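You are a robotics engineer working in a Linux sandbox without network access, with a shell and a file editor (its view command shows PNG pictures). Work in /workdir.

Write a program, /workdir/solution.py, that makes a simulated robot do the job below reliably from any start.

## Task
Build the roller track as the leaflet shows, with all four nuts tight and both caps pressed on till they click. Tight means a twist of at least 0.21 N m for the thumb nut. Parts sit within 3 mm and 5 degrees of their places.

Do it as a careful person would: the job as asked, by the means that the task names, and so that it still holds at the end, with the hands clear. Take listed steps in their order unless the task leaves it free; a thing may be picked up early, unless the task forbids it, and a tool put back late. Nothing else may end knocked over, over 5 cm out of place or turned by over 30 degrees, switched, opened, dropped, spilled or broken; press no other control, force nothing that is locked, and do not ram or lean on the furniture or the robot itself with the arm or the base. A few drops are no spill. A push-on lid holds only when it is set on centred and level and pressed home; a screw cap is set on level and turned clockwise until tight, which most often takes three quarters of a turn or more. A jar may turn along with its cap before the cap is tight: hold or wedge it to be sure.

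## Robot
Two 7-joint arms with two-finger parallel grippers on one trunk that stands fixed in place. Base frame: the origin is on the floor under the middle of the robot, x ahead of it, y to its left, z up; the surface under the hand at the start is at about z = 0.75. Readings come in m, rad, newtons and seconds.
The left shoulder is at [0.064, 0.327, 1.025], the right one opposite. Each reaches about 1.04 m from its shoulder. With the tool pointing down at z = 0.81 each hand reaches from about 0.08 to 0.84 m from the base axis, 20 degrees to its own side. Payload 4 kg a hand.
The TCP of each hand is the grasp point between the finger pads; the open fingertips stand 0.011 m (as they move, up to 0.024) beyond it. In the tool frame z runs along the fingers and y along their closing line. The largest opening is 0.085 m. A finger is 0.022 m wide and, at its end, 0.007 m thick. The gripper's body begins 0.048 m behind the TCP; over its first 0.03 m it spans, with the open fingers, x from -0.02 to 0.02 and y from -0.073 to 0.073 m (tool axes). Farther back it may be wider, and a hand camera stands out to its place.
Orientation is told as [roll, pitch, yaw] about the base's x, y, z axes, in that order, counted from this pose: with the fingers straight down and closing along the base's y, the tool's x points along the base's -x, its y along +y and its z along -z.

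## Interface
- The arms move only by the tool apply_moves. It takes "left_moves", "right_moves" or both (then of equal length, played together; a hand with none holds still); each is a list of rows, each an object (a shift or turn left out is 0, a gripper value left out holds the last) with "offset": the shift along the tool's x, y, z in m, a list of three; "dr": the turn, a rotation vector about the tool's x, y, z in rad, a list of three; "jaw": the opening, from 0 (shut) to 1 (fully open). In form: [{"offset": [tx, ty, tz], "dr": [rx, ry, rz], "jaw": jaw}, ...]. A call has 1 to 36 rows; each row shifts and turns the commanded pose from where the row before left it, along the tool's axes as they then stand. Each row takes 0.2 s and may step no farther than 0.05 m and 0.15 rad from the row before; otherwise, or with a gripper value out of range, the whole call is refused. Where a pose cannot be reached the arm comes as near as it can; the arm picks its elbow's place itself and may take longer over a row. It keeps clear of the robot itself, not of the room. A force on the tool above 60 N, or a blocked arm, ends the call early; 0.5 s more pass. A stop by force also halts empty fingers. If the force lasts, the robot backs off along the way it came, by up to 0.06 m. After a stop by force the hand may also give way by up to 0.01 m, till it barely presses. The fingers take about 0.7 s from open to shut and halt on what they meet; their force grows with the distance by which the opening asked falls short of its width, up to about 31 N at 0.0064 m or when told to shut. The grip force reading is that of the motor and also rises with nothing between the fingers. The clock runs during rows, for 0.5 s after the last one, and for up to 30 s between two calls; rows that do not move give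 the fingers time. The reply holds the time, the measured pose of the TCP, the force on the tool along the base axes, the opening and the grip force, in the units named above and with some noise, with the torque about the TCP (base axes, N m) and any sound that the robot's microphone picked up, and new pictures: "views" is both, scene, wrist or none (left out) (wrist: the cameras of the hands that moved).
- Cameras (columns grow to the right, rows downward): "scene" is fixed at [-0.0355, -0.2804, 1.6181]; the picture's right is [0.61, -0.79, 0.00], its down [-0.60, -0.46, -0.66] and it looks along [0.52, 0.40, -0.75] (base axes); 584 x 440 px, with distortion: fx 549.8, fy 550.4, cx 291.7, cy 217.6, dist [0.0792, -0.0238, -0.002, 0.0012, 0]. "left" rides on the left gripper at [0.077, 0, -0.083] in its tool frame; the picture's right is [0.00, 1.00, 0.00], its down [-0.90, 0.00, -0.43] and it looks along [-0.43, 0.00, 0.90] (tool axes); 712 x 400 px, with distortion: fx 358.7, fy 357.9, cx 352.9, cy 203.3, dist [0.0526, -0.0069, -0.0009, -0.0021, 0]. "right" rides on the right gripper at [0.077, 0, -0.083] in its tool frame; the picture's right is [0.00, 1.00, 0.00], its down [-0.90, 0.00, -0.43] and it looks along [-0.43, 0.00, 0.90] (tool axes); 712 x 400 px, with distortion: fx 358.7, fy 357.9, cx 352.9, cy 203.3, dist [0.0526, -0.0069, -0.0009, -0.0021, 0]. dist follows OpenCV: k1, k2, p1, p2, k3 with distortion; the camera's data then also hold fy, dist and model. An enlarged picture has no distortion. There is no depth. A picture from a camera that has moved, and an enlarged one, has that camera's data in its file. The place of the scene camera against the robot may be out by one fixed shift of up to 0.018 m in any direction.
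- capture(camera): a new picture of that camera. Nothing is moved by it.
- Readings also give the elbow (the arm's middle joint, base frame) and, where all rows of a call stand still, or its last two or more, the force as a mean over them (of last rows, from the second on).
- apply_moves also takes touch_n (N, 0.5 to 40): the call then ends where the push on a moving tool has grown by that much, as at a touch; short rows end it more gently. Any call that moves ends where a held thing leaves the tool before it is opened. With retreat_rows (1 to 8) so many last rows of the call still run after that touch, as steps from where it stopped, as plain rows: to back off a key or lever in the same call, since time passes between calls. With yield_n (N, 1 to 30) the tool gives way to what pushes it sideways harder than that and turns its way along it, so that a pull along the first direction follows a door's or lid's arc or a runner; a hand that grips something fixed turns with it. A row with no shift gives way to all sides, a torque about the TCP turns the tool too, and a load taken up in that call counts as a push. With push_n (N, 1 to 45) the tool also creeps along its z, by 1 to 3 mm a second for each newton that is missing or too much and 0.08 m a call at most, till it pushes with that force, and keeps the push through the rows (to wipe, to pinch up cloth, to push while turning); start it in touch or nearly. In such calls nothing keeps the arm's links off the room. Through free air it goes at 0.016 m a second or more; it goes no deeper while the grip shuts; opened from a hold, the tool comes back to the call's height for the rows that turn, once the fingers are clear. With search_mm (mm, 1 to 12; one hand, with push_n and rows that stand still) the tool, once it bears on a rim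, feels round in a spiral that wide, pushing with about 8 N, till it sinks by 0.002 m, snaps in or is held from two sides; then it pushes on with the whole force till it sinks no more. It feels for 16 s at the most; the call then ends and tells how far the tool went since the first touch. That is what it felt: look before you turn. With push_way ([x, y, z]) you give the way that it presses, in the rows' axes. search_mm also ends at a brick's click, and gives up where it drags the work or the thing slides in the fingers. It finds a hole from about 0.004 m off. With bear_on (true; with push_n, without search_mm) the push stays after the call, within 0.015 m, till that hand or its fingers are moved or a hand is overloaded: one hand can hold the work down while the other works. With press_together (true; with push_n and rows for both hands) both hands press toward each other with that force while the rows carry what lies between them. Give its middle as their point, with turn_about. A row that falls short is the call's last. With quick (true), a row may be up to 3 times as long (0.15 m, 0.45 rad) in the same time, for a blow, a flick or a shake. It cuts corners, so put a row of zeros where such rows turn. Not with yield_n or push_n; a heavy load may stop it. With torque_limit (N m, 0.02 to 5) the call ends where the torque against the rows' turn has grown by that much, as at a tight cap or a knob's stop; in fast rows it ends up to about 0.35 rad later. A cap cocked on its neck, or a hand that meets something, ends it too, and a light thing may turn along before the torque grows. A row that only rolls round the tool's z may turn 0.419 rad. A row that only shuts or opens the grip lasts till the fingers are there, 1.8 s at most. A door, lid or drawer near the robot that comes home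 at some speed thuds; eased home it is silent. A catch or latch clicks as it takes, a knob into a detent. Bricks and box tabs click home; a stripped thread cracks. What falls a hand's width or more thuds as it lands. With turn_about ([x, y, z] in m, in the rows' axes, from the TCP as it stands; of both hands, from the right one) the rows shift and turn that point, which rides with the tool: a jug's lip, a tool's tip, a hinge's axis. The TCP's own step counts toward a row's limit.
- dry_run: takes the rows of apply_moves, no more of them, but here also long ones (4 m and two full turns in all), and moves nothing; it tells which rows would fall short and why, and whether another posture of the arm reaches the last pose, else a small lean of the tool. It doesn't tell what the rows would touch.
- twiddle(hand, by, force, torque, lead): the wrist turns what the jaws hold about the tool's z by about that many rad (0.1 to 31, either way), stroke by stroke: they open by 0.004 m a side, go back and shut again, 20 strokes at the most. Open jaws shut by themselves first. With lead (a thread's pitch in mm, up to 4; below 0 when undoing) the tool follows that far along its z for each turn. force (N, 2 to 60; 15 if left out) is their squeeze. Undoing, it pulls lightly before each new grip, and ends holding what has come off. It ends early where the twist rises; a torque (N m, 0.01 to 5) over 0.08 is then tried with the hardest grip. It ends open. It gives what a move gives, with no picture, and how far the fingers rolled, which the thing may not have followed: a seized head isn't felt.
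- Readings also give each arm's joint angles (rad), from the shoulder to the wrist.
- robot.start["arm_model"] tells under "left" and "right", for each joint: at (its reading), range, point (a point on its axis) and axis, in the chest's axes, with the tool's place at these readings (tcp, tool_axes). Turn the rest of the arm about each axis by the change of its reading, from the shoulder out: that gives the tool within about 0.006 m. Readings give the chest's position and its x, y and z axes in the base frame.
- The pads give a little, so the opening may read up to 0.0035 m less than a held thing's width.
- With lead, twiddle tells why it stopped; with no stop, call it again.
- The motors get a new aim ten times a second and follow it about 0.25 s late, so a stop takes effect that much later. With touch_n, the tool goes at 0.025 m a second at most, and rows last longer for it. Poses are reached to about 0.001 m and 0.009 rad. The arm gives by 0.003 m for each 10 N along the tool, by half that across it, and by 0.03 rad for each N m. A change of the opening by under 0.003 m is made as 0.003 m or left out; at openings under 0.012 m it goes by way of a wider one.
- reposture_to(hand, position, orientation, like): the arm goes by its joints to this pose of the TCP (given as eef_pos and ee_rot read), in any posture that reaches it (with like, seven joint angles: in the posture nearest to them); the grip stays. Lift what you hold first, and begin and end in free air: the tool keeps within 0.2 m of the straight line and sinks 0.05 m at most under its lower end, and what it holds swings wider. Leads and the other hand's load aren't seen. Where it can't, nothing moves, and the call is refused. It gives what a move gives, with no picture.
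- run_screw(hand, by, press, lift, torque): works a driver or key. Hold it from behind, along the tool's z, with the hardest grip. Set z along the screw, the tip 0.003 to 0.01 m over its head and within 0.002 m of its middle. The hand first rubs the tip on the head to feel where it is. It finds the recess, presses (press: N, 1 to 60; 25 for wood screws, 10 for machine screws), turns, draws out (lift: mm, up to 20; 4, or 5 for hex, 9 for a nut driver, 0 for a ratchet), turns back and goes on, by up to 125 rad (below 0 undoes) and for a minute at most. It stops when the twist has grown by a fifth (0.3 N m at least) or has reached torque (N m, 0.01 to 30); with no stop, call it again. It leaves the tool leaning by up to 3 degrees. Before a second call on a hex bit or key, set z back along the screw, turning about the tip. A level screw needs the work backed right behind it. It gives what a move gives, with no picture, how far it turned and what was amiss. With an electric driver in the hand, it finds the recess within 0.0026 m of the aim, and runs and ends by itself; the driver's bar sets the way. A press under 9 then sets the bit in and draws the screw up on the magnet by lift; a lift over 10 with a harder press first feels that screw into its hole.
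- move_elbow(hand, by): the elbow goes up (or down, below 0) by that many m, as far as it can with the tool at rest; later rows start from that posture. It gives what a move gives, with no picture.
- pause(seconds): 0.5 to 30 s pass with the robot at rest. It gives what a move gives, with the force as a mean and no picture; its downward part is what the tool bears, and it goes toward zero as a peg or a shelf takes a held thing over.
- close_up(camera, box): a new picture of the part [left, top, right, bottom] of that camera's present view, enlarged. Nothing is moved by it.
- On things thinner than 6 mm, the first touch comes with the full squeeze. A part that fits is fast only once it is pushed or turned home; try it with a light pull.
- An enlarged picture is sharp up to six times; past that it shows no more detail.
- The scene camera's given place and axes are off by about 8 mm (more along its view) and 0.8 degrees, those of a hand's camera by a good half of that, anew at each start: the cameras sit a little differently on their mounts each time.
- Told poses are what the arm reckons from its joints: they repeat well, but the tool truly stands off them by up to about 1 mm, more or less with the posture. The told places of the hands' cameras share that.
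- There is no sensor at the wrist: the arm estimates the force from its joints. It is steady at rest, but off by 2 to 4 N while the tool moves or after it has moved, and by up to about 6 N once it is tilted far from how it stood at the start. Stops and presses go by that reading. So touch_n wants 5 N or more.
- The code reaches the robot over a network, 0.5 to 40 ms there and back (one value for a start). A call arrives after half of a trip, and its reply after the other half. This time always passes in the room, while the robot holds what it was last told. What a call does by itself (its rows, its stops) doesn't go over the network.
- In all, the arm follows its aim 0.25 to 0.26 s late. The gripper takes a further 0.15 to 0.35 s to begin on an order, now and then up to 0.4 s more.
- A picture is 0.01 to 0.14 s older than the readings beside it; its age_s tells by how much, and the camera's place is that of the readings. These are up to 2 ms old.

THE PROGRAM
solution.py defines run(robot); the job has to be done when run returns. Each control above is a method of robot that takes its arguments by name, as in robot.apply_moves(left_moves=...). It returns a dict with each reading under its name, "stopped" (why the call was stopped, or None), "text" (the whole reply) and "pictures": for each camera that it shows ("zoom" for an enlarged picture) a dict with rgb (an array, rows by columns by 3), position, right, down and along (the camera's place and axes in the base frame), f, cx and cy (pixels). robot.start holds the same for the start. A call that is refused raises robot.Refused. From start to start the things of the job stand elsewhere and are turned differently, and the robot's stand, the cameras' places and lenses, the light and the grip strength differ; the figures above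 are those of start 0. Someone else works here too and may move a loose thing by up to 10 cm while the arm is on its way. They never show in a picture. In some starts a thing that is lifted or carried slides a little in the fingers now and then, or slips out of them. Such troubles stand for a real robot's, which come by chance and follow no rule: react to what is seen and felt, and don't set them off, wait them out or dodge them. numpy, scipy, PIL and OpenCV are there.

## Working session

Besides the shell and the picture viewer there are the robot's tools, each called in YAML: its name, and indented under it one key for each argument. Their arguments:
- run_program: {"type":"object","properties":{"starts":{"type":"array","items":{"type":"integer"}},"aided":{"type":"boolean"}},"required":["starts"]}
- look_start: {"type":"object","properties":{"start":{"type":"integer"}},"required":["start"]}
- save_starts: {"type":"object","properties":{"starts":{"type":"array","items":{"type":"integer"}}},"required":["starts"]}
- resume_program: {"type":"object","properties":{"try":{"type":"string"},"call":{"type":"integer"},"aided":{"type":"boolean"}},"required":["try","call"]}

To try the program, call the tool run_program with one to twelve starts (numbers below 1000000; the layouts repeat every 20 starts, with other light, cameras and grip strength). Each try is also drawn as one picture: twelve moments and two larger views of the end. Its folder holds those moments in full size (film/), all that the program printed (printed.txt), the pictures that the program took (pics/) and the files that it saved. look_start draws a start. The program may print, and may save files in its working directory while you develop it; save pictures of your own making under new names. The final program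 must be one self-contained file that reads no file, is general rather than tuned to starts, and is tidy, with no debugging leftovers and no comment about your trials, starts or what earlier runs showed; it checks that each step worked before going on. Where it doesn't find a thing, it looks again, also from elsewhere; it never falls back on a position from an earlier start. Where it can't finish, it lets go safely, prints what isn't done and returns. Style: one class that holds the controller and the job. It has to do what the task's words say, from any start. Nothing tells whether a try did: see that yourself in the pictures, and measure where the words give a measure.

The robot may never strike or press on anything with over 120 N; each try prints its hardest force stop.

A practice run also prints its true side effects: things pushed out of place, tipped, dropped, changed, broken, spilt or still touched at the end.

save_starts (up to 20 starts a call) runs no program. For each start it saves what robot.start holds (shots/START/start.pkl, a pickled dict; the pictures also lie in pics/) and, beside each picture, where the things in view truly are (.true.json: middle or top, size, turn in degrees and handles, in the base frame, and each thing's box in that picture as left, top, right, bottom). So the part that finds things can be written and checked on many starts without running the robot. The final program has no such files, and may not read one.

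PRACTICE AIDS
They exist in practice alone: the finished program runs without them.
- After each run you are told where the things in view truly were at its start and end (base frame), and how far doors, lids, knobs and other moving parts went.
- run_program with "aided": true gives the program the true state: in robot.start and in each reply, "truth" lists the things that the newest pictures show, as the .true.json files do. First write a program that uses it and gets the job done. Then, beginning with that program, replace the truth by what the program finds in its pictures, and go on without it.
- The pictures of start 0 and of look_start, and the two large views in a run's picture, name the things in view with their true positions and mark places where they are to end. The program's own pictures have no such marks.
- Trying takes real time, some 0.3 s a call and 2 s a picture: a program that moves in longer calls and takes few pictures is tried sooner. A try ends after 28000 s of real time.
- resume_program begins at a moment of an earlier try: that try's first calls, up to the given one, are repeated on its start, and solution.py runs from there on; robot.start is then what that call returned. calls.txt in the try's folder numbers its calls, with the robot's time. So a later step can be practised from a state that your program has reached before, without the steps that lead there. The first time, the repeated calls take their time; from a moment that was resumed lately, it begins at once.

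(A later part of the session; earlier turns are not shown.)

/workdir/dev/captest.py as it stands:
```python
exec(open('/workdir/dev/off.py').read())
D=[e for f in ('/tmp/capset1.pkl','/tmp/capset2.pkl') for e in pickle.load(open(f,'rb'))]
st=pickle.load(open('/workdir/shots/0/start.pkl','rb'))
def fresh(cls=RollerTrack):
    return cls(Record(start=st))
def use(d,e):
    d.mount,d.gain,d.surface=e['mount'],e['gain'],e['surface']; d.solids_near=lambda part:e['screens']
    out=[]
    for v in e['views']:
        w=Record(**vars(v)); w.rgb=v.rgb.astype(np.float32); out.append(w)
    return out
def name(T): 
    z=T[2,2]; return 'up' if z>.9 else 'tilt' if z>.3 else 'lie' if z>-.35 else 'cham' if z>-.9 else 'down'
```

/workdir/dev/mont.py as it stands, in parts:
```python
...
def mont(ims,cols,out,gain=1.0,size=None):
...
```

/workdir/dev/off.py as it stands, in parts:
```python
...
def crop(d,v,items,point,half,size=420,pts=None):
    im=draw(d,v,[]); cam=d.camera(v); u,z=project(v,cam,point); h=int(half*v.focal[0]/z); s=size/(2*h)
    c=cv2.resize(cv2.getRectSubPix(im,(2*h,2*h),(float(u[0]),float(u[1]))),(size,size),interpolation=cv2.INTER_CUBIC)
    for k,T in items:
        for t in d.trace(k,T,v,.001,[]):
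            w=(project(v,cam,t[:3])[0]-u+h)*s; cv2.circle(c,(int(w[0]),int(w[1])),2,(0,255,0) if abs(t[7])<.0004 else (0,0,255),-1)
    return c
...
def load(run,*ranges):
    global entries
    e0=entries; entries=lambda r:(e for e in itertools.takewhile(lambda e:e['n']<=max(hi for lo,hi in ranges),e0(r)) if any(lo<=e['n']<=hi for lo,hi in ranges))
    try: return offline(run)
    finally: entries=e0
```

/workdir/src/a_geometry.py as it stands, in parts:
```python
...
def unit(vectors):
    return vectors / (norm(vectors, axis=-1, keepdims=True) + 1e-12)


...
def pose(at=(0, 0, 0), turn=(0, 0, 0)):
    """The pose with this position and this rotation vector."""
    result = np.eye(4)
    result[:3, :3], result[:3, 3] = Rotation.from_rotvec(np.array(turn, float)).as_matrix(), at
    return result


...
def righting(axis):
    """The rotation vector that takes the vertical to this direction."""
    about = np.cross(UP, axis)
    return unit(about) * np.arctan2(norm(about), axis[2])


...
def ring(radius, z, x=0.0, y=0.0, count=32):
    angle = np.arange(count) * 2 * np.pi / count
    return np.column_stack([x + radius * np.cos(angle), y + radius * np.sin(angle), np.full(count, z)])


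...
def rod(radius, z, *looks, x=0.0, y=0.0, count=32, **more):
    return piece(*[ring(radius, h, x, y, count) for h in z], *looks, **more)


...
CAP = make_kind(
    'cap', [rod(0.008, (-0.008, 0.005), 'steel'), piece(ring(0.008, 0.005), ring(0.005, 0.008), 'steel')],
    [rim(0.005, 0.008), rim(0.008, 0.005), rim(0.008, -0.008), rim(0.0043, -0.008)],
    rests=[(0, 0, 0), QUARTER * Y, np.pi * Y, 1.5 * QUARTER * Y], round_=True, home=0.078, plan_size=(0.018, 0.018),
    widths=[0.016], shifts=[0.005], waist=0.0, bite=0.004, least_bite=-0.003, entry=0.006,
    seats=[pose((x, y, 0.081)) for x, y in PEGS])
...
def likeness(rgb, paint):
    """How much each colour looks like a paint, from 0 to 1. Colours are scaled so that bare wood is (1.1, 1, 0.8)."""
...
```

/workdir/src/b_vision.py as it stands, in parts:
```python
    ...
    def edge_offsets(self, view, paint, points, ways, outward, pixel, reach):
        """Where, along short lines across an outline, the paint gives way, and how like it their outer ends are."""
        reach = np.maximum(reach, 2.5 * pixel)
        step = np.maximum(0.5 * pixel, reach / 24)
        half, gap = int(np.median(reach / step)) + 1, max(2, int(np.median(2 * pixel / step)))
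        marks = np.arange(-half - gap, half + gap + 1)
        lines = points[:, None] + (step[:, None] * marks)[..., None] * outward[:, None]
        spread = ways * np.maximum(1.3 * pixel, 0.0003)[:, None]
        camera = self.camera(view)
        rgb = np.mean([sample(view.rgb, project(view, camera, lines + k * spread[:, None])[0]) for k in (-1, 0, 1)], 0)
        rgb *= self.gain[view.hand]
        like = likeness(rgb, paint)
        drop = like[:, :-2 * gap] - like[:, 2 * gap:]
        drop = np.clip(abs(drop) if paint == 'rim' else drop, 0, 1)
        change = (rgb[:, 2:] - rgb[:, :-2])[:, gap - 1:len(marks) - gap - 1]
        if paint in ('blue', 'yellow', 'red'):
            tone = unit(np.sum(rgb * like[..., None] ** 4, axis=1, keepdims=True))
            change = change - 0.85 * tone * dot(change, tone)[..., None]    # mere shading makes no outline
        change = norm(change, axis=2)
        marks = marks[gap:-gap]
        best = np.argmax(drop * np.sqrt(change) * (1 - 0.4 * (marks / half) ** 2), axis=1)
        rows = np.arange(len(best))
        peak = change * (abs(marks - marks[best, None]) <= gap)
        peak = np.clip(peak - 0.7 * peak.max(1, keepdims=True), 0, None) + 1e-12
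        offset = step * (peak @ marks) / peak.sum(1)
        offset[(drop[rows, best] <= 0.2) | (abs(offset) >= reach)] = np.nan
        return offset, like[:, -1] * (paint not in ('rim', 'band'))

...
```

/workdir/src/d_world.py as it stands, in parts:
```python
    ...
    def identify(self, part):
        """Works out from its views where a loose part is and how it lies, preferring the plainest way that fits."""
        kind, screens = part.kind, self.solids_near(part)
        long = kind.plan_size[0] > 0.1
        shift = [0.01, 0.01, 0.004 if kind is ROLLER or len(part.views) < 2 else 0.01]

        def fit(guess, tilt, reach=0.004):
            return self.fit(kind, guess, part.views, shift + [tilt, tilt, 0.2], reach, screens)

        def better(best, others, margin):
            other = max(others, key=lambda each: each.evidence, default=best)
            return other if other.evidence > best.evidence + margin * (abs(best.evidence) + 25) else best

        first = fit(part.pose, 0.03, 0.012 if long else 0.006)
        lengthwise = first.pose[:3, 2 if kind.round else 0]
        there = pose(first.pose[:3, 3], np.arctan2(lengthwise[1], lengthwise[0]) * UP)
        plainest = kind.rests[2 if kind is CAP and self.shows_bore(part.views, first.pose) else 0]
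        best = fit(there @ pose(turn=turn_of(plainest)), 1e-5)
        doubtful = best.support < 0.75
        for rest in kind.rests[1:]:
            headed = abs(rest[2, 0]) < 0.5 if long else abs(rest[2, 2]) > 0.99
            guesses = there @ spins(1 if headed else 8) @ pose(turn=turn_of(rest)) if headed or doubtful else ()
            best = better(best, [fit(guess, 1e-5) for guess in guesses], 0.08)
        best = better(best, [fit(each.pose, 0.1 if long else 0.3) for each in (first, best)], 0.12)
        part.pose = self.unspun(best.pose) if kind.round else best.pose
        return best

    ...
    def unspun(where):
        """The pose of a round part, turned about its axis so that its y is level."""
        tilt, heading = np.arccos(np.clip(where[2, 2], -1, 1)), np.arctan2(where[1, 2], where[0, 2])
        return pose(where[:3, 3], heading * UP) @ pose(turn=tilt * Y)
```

View /tmp/a.png

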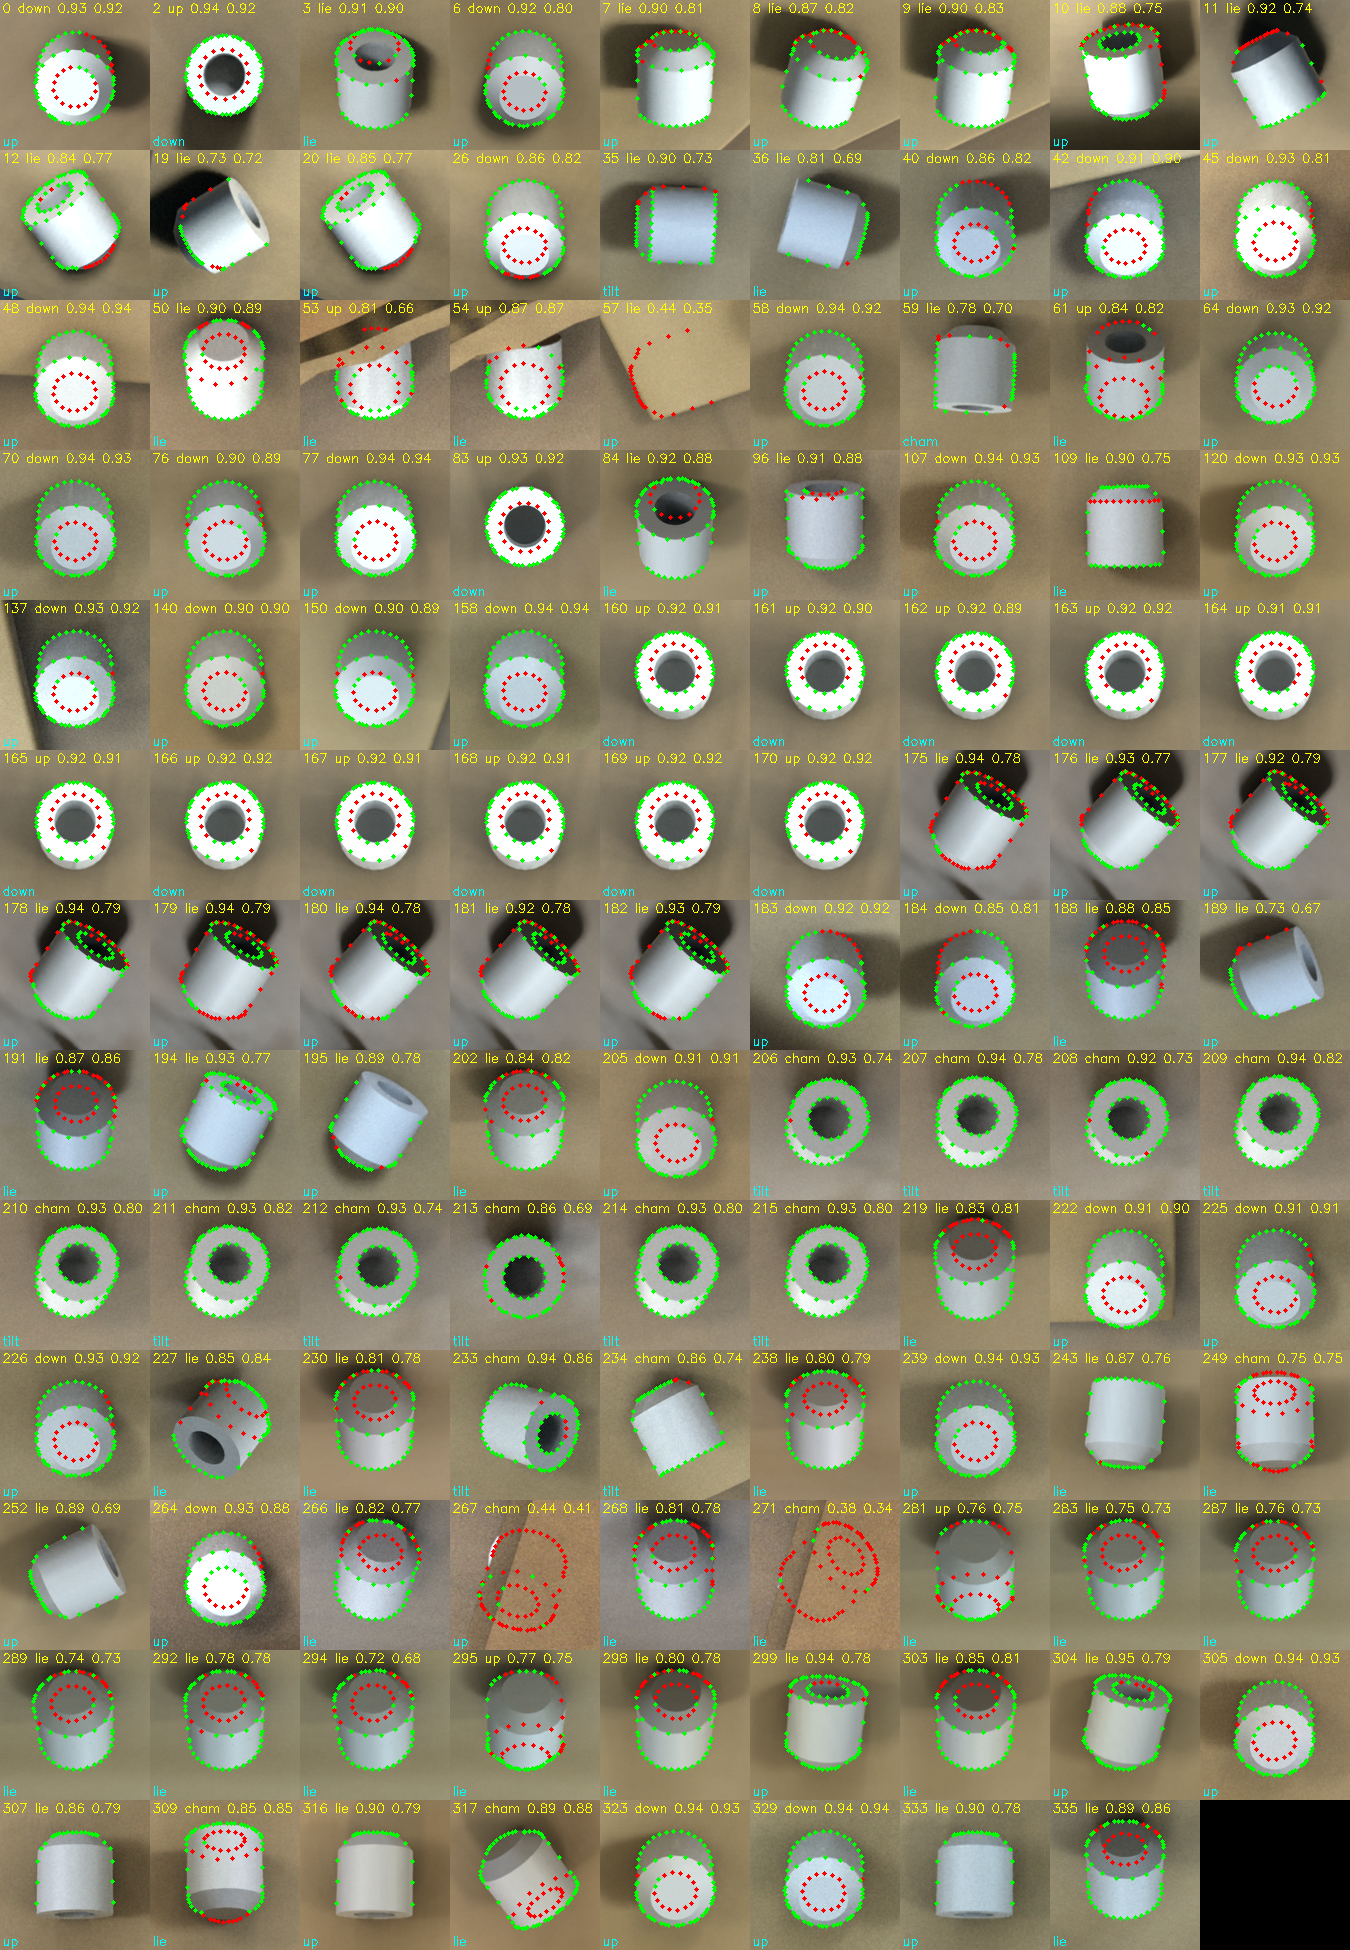

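```bash
cd /workdir && cat > /tmp/var.py <<'EOF'
exec(open('/workdir/dev/captest.py').read())
import collections,inspect,textwrap
L={**pickle.load(open('/tmp/lab0.pkl','rb')),**pickle.load(open('/tmp/lab1.pkl','rb'))}
TR={}
for i,e in enumerate(D):
    T=L[i][0]; z=unit(e['old'][1]); old=name(pose(turn=righting(z+1e-9)))
    if i in (57,267,271,59,233,234,53,54): continue
    TR[i]=T[:3,2] if (name(T),old) in (('lie','up'),('cham','tilt'),('lie','tilt')) else z
for i in (307,316,333,109): TR[i]=L[i][0][:3,2]
SRC=''.join(open(f).read() for f in _p)
def variant(subs):
    s=SRC
    for a,b in subs:
        assert a in s,a; s=s.replace(a,b)
    G={}; exec(s,G); return G
def evaluate(subs,tag,show=False):
    G=variant(subs); d=fresh(G['RollerTrack']); bad=[]; low=[]; t=time.time(); ims=[]; S=[]; d0=fresh()
    for i,z in TR.items():
        e=D[i]; part=Record(kind=G['CAP'],pose=e['start'].copy(),views=use(d,e)); f=d.identify(part); ok=part.pose[:3,2]@z>.9
        S.append((ok,f.scores[-1],z[2]>.9))
        if not ok: bad.append(f'{i}:{name(pose(turn=righting(z+1e-9)))}>{name(part.pose)}')
        elif f.scores[-1]<.45: low.append(i)
        if not ok and show:
            use(d0,e); c=crop(d0,part.views[-1],[(CAP,part.pose)],part.pose[:3,3],.016,170); cv2.putText(c,f'{i} {name(part.pose)} {f.support:.2f} {f.scores[-1]:.2f} n{len(part.views)}',(2,12),0,.42,(0,255,255),1); ims.append(c)
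    S=np.array(S); print(tag,'%.0fs'%(time.time()-t),'bad',len(bad),' '.join(bad),'| low',low,'| upright scores',np.percentile(S[(S[:,0]>0)&(S[:,2]>0),1],[0,5,50]).round(2),'wrong scores',np.sort(S[S[:,0]==0,1]).round(2)[-6:],flush=True)
    if ims: mont(ims,8,'/tmp/a.png')
DENSE=[("rod(0.008, (-0.008, 0.005), 'steel')","rod(0.008, (-0.008, 0.005), 'steel', spacing=0.0016)"),("ring(0.005, 0.008), 'steel')","ring(0.005, 0.008), 'steel', 0.0016)")]
def STEP(k): return [("        change = (rgb[:, 2:] - rgb[:, :-2])","        if paint == 'steel' and np.median(pixel) < 0.0003:\n            light = likeness(rgb, 'rim')\n            drop = np.maximum(drop, np.minimum(%g * abs(light[:, :-2 * gap] - light[:, 2 * gap:]), 0.5))\n        change = (rgb[:, 2:] - rgb[:, :-2])"%k)]
ALWAYS=[("doubtful = best.support < 0.75","doubtful = best.support < 0.75 or kind is CAP")]
EOF
cat > /tmp/r0.py <<'EOF'
exec(open('/tmp/var.py').read())
evaluate([],'base'); evaluate(DENSE+STEP(.5),'dense+step')
EOF
cat > /tmp/r1.py <<'EOF'
exec(open('/tmp/var.py').read())
evaluate(DENSE,'dense'); evaluate(STEP(.5),'step')
EOF
export OMP_NUM_THREADS=1; time (python3 /tmp/r0.py & python3 /tmp/r1.py; wait)
```

```text
base 195s bad 31 7:lie>up 8:lie>up 9:lie>up 10:lie>up 11:lie>up 12:lie>up 19:lie>up 20:lie>up 25:up>lie 26:up>lie 35:lie>lie 96:lie>up 109:lie>lie 175:lie>up 176:lie>up 177:lie>up 178:lie>up 179:lie>up 180:lie>up 181:lie>up 182:lie>up 189:lie>up 194:lie>up 195:lie>up 227:lie>cham 252:lie>up 299:lie>up 304:lie>up 307:lie>up 316:lie>up 333:lie>up | low [14, 18, 21, 22, 23, 24, 188, 191, 242, 245, 247, 256, 258, 266, 268, 279, 309, 318, 336] | upright scores [0.5  0.7  0.83] wrong scores [0.62 0.63 0.64 0.65 0.66 0.67]
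dense 206s bad 23 7:lie>up 9:lie>up 10:lie>up 11:lie>up 12:lie>lie 19:lie>tilt 20:lie>lie 22:lie>lie 23:lie>lie 25:up>lie 26:up>lie 35:lie>lie 73:lie>lie 96:lie>up 175:lie>up 177:lie>up 178:lie>up 180:lie>up 181:lie>up 189:lie>up 194:lie>up 227:lie>cham 252:lie>up | low [14, 18, 24, 176, 179, 182, 188, 191, 242, 256, 258, 266, 268, 279, 309, 318, 336] | upright scores [0.51 0.72 0.84] wrong scores [0.66 0.66 0.66 0.69 0.7  0.7 ]
dense+step 212s bad 18 7:lie>up 10:lie>up 12:lie>lie 15:lie>up 19:lie>lie 20:lie>lie 22:lie>lie 25:up>lie 26:up>lie 29:lie>up 35:lie>cham 73:lie>lie 96:lie>up 181:lie>up 194:lie>up 227:lie>cham 252:lie>up 253:lie>up | low [24, 242, 256, 258, 266, 268, 279, 309, 318, 336] | upright scores [0.6  0.75 0.84] wrong scores [0.67 0.69 0.69 0.7  0.71 0.86]
step 203s bad 28 7:lie>up 10:lie>up 11:lie>up 12:lie>up 19:lie>up 20:lie>up 22:lie>lie 25:up>lie 26:up>lie 29:lie>up 35:lie>tilt 36:lie>up 96:lie>up 175:lie>up 178:lie>up 181:lie>up 189:lie>up 194:lie>up 195:lie>up 227:lie>cham 252:lie>up 253:lie>up 299:lie>up 300:lie>up 304:lie>up 307:lie>up 316:lie>up 333:lie>up | low [24, 242, 245, 247, 256, 258, 266, 268, 279, 309, 318, 336] | upright scores [0.5  0.73 0.83] wrong scores [0.64 0.66 0.67 0.68 0.69 0.85]
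real	6m50.552s
user	13m30.625s
sys	0m1.767s
```

```bash
cd /workdir && cat > /tmp/r2.py <<'EOF'
exec(open('/tmp/var.py').read())
G=variant(DENSE+STEP(.5)); d=fresh(G['RollerTrack']); ims=[]
for i in (7,10,12,15,19,20,22,25,26,29,35,73,96,181,194,227,252,253):
    e=D[i]; part=Record(kind=G['CAP'],pose=e['start'].copy(),views=use(d,e)); f=d.identify(part)
    T=L[i][0] if L[i][0][:3,2]@TR[i]>.9 else pose(e['old'][0],righting(TR[i]+1e-9))
    g=d.fit(G['CAP'],T,part.views,[.01,.01,.01,1e-5,1e-5,.2],.002,e['screens'])
    print(i,name(f.pose),'%.2f %.0f'%(f.support,f.evidence),f.scores.round(2),'| true',name(T),'%.2f %.0f'%(g.support,g.evidence),g.scores.round(2),((g.pose-f.pose)[:3,3]*1e3).round(1),(g.pose[:3,2]@f.pose[:3,2]).round(2))
    for P in (f.pose,g.pose):
        c=crop(d,part.views[-1],[(G['CAP'],P)],g.pose[:3,3],.016,150); cv2.putText(c,f'{i}',(2,12),0,.42,(0,255,255),1); ims.append(c)
mont(ims,8,'/tmp/a.png')
EOF
python3 /tmp/r2.py
```

```text
7 up 0.64 50 [0.63 0.58 0.53 0.64] | true lie 0.60 37 [0.45 0.47 0.5  0.81] [-0.4  0.4 -3.4] 0.2
10 up 0.66 61 [0.69 0.55 0.59 0.58] | true lie 0.66 52 [0.51 0.48 0.48 0.86] [ 0.2 -0.5  1.1] 0.0
12 lie 0.72 62 [0.5  0.76 0.67 0.64] | true lie 0.69 58 [0.43 0.67 0.43 0.81] [-0.1 -1.7  2.1] -1.0
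15 up 0.62 43 [0.39 0.58 0.68 0.59] | true lie 0.64 40 [0.44 0.43 0.43 0.81] [-0.3 -0.6  0. ] -0.0
19 lie 0.61 34 [0.56 0.39 0.42 0.6 ] | true lie 0.50 3 [0.34 0.24 0.4  0.57] [-0.  -0.2 -0.1] -0.99
20 lie 0.70 55 [0.51 0.7  0.59 0.66] | true lie 0.67 51 [0.36 0.62 0.43 0.82] [-0.6 -1.9  1.4] -1.0
22 lie 0.80 75 [0.43 0.8  0.66 0.7 ] | true lie 0.71 48 [0.69 0.64 0.61 0.49] [-1.   1.  -3.8] -1.0
25 lie 0.02 -85 [-0.04  0.    0.   -0.02] | true up 0.24 -86 [-0.02 -0.07 -0.11  0.86] [-14.7   9.   -3.2] 0.0
26 lie 0.45 -10 [ 0.04 -0.21  0.53  0.67] | true up 0.46 -10 [-0.1  -0.09  0.87  0.82] [1.6 0.7 6.4] -0.0
29 up 0.61 40 [0.64 0.55 0.68 0.32] | true lie 0.66 42 [0.64 0.46 0.39 0.84] [ 0.6 -0.6 -1.5] 0.0
35 cham 0.56 23 [0.54 0.54 0.51 0.47] | true lie 0.52 8 [0.46 0.39 0.3  0.77] [-3.1  1.5  4.1] -0.58
73 lie 0.66 25 [0.28 0.71] | true lie 0.68 24 [0.06 0.79] [ 0.3 -0.  -1.9] -1.0
96 up 0.72 22 [0.69] | true lie 0.86 23 [0.8] [-0.3  0.  -1.4] 0.0
181 up 0.65 57 [0.46 0.65 0.44 0.22] | true lie 0.69 62 [0.37 0.8  0.27 0.62] [-1.1  0.2  2.1] 0.0
194 up 0.64 51 [0.59 0.59 0.47 0.69] | true lie 0.63 49 [0.58 0.42 0.45 0.86] [-0.8 -0.6 -2.8] 0.0
227 cham 0.62 40 [0.43 0.48 0.36 0.86] | true lie 0.58 23 [0.59 0.52 0.71 0.32] [ 0.3 -2.3  1.2] 0.07
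252 up 0.65 49 [0.56 0.53 0.63 0.64] | true lie 0.71 41 [0.54 0.55 0.59 0.82] [ 1.  -0.7 -2.6] -0.06
253 up 0.61 41 [0.57 0.5  0.65 0.49] | true lie 0.70 44 [0.66 0.53 0.55 0.8 ] [ 0.6 -1.  -1.2] -0.0
```

View /tmp/a.png

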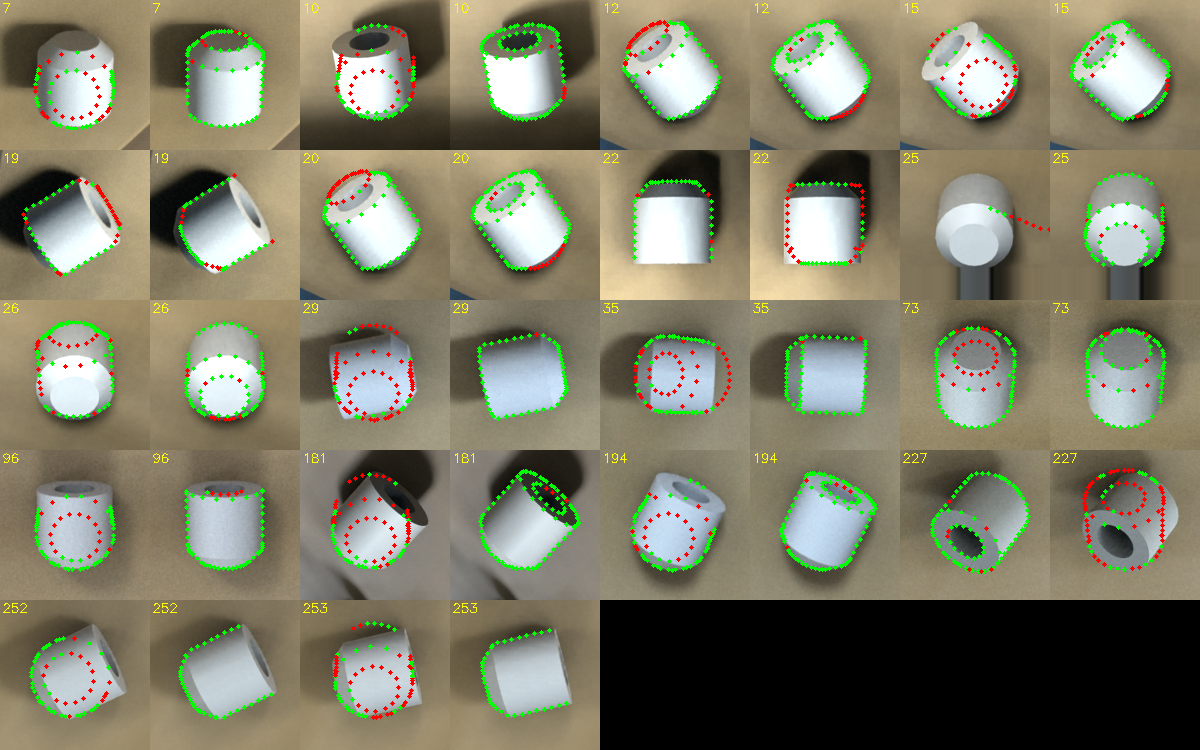

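```bash
cd /workdir && cat >> /tmp/var.py <<'EOF'
TR[227]=np.array([0,0,0.]); TR.pop(227); TR.pop(22); TR.pop(25); TR.pop(19)
CLOSE=[("""            other = max(others, key=lambda each: each.evidence, default=best)
            return other if other.evidence > best.evidence + margin * (abs(best.evidence) + 25) else best
""","""            merit = lambda each: 100 * each.scores[-1] - 50 if kind is CAP else each.evidence
            other = max(others, key=merit, default=best)
            return other if merit(other) > merit(best) + margin * (abs(merit(best)) + 25) else best
"""),("doubtful = best.support < 0.75","doubtful = min(best.support, best.scores[-1] if kind is CAP else 1) < 0.75")]
EOF
cat > /tmp/r0.py <<'EOF'
exec(open('/tmp/var.py').read())
evaluate(DENSE+STEP(.5)+CLOSE,'dense+step+close',True)
EOF
cat > /tmp/r1.py <<'EOF'
exec(open('/tmp/var.py').read())
evaluate(DENSE+CLOSE,'dense+close')
EOF
export OMP_NUM_THREADS=1; time (python3 /tmp/r0.py & python3 /tmp/r1.py; wait)
```

```text
dense+close 216s bad 28 4:lie>up 11:lie>lie 14:lie>lie 18:lie>lie 21:lie>lie 23:lie>lie 24:lie>lie 32:lie>lie 36:lie>lie 109:lie>lie 188:lie>up 191:lie>lie 242:lie>lie 243:lie>lie 245:lie>lie 247:lie>lie 256:lie>lie 258:lie>lie 268:lie>up 279:lie>lie 287:lie>lie 289:lie>lie 292:lie>lie 294:lie>lie 309:lie>lie 318:lie>lie 322:up>down 336:lie>lie | low [175, 176, 177, 178, 179, 180, 181, 182, 266] | upright scores [0.51 0.72 0.84] wrong scores [0.62 0.63 0.64 0.64 0.8  0.85]
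dense+step+close 218s bad 17 24:lie>up 36:lie>lie 109:lie>lie 242:lie>lie 243:lie>lie 245:lie>lie 247:lie>lie 256:lie>lie 258:lie>lie 279:lie>cham 287:lie>lie 289:lie>lie 292:lie>lie 294:lie>lie 296:lie>up 298:lie>lie 336:lie>lie | low [268] | upright scores [0.6  0.75 0.84] wrong scores [0.64 0.64 0.66 0.67 0.8  0.81]
real	3m38.679s
user	7m10.438s
sys	0m1.405s
```

View /tmp/a.png

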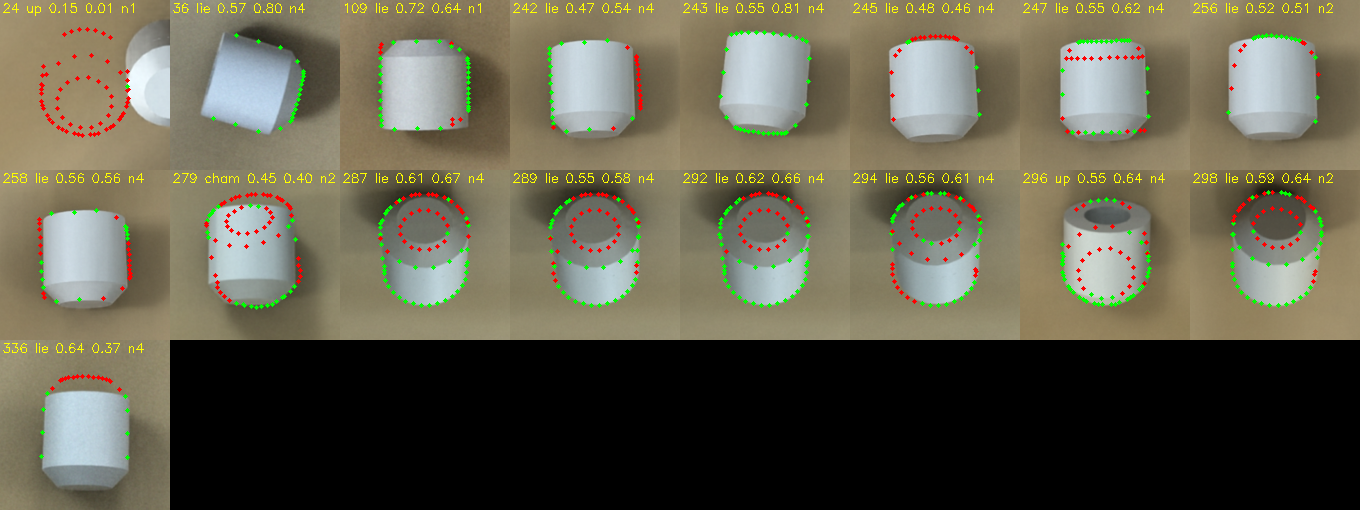

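```bash
cd /workdir && cat >> /tmp/var.py <<'EOF'
TR.pop(24); TR[36]=L[36][0][:3,2]; TR[243]=L[243][0][:3,2]
def RETRY(t): return [("""        part.pose = self.unspun(best.pose) if kind.round else best.pose
""","""        part.pose = self.unspun(best.pose) if kind.round else best.pose
        if len(part.views) > 1 and best.scores[-1] < %g:
            part.views = part.views[-1:]
            return self.identify(part)
"""%t)]
SCORE=[(CLOSE[0][0],CLOSE[0][1].replace("if kind is CAP","if kind is CAP and len(part.views) == 1"))]
EOF
cat > /tmp/r0.py <<'EOF'
exec(open('/tmp/var.py').read())
evaluate(DENSE+STEP(.5)+SCORE+RETRY(.72),'dense+step+score+retry',True); evaluate(DENSE+RETRY(.72),'dense+retry')
EOF
cat > /tmp/r1.py <<'EOF'
exec(open('/tmp/var.py').read())
evaluate(DENSE+STEP(.5)+RETRY(.72),'dense+step+retry'); evaluate(DENSE+SCORE+RETRY(.72),'dense+score+retry')
EOF
export OMP_NUM_THREADS=1; time (python3 /tmp/r0.py & python3 /tmp/r1.py; wait)
```

```text
dense+step+retry 235s bad 3 36:lie>lie 96:lie>up 213:cham>lie | low [268] | upright scores [0.67 0.77 0.84] wrong scores [0.25 0.57 0.69]
dense+step+score+retry 236s bad 4 21:lie>lie 36:lie>lie 109:lie>lie 213:cham>lie | low [268] | upright scores [0.67 0.77 0.84] wrong scores [0.25 0.62 0.64 0.7 ]
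dense+score+retry 228s bad 15 4:lie>lie 11:lie>lie 14:lie>lie 17:lie>lie 21:lie>lie 23:lie>lie 109:lie>lie 175:lie>lie 179:lie>lie 188:lie>up 189:lie>lie 191:lie>up 266:lie>lie 268:lie>up 309:lie>tilt | low [18, 176, 177, 178, 180, 181, 182] | upright scores [0.51 0.75 0.84] wrong scores [0.54 0.56 0.57 0.6  0.64 0.75]
dense+retry 231s bad 16 4:lie>lie 11:lie>lie 14:lie>lie 21:lie>lie 23:lie>lie 96:lie>up 175:lie>lie 179:lie>lie 180:lie>lie 188:lie>up 189:lie>up 191:lie>up 252:lie>up 266:lie>lie 268:lie>up 309:lie>tilt | low [18, 35, 176, 177, 178, 181, 182] | upright scores [0.51 0.75 0.84] wrong scores [0.56 0.57 0.57 0.69 0.72 0.75]
real	7m48.805s
user	15m23.421s
sys	0m2.607s
```

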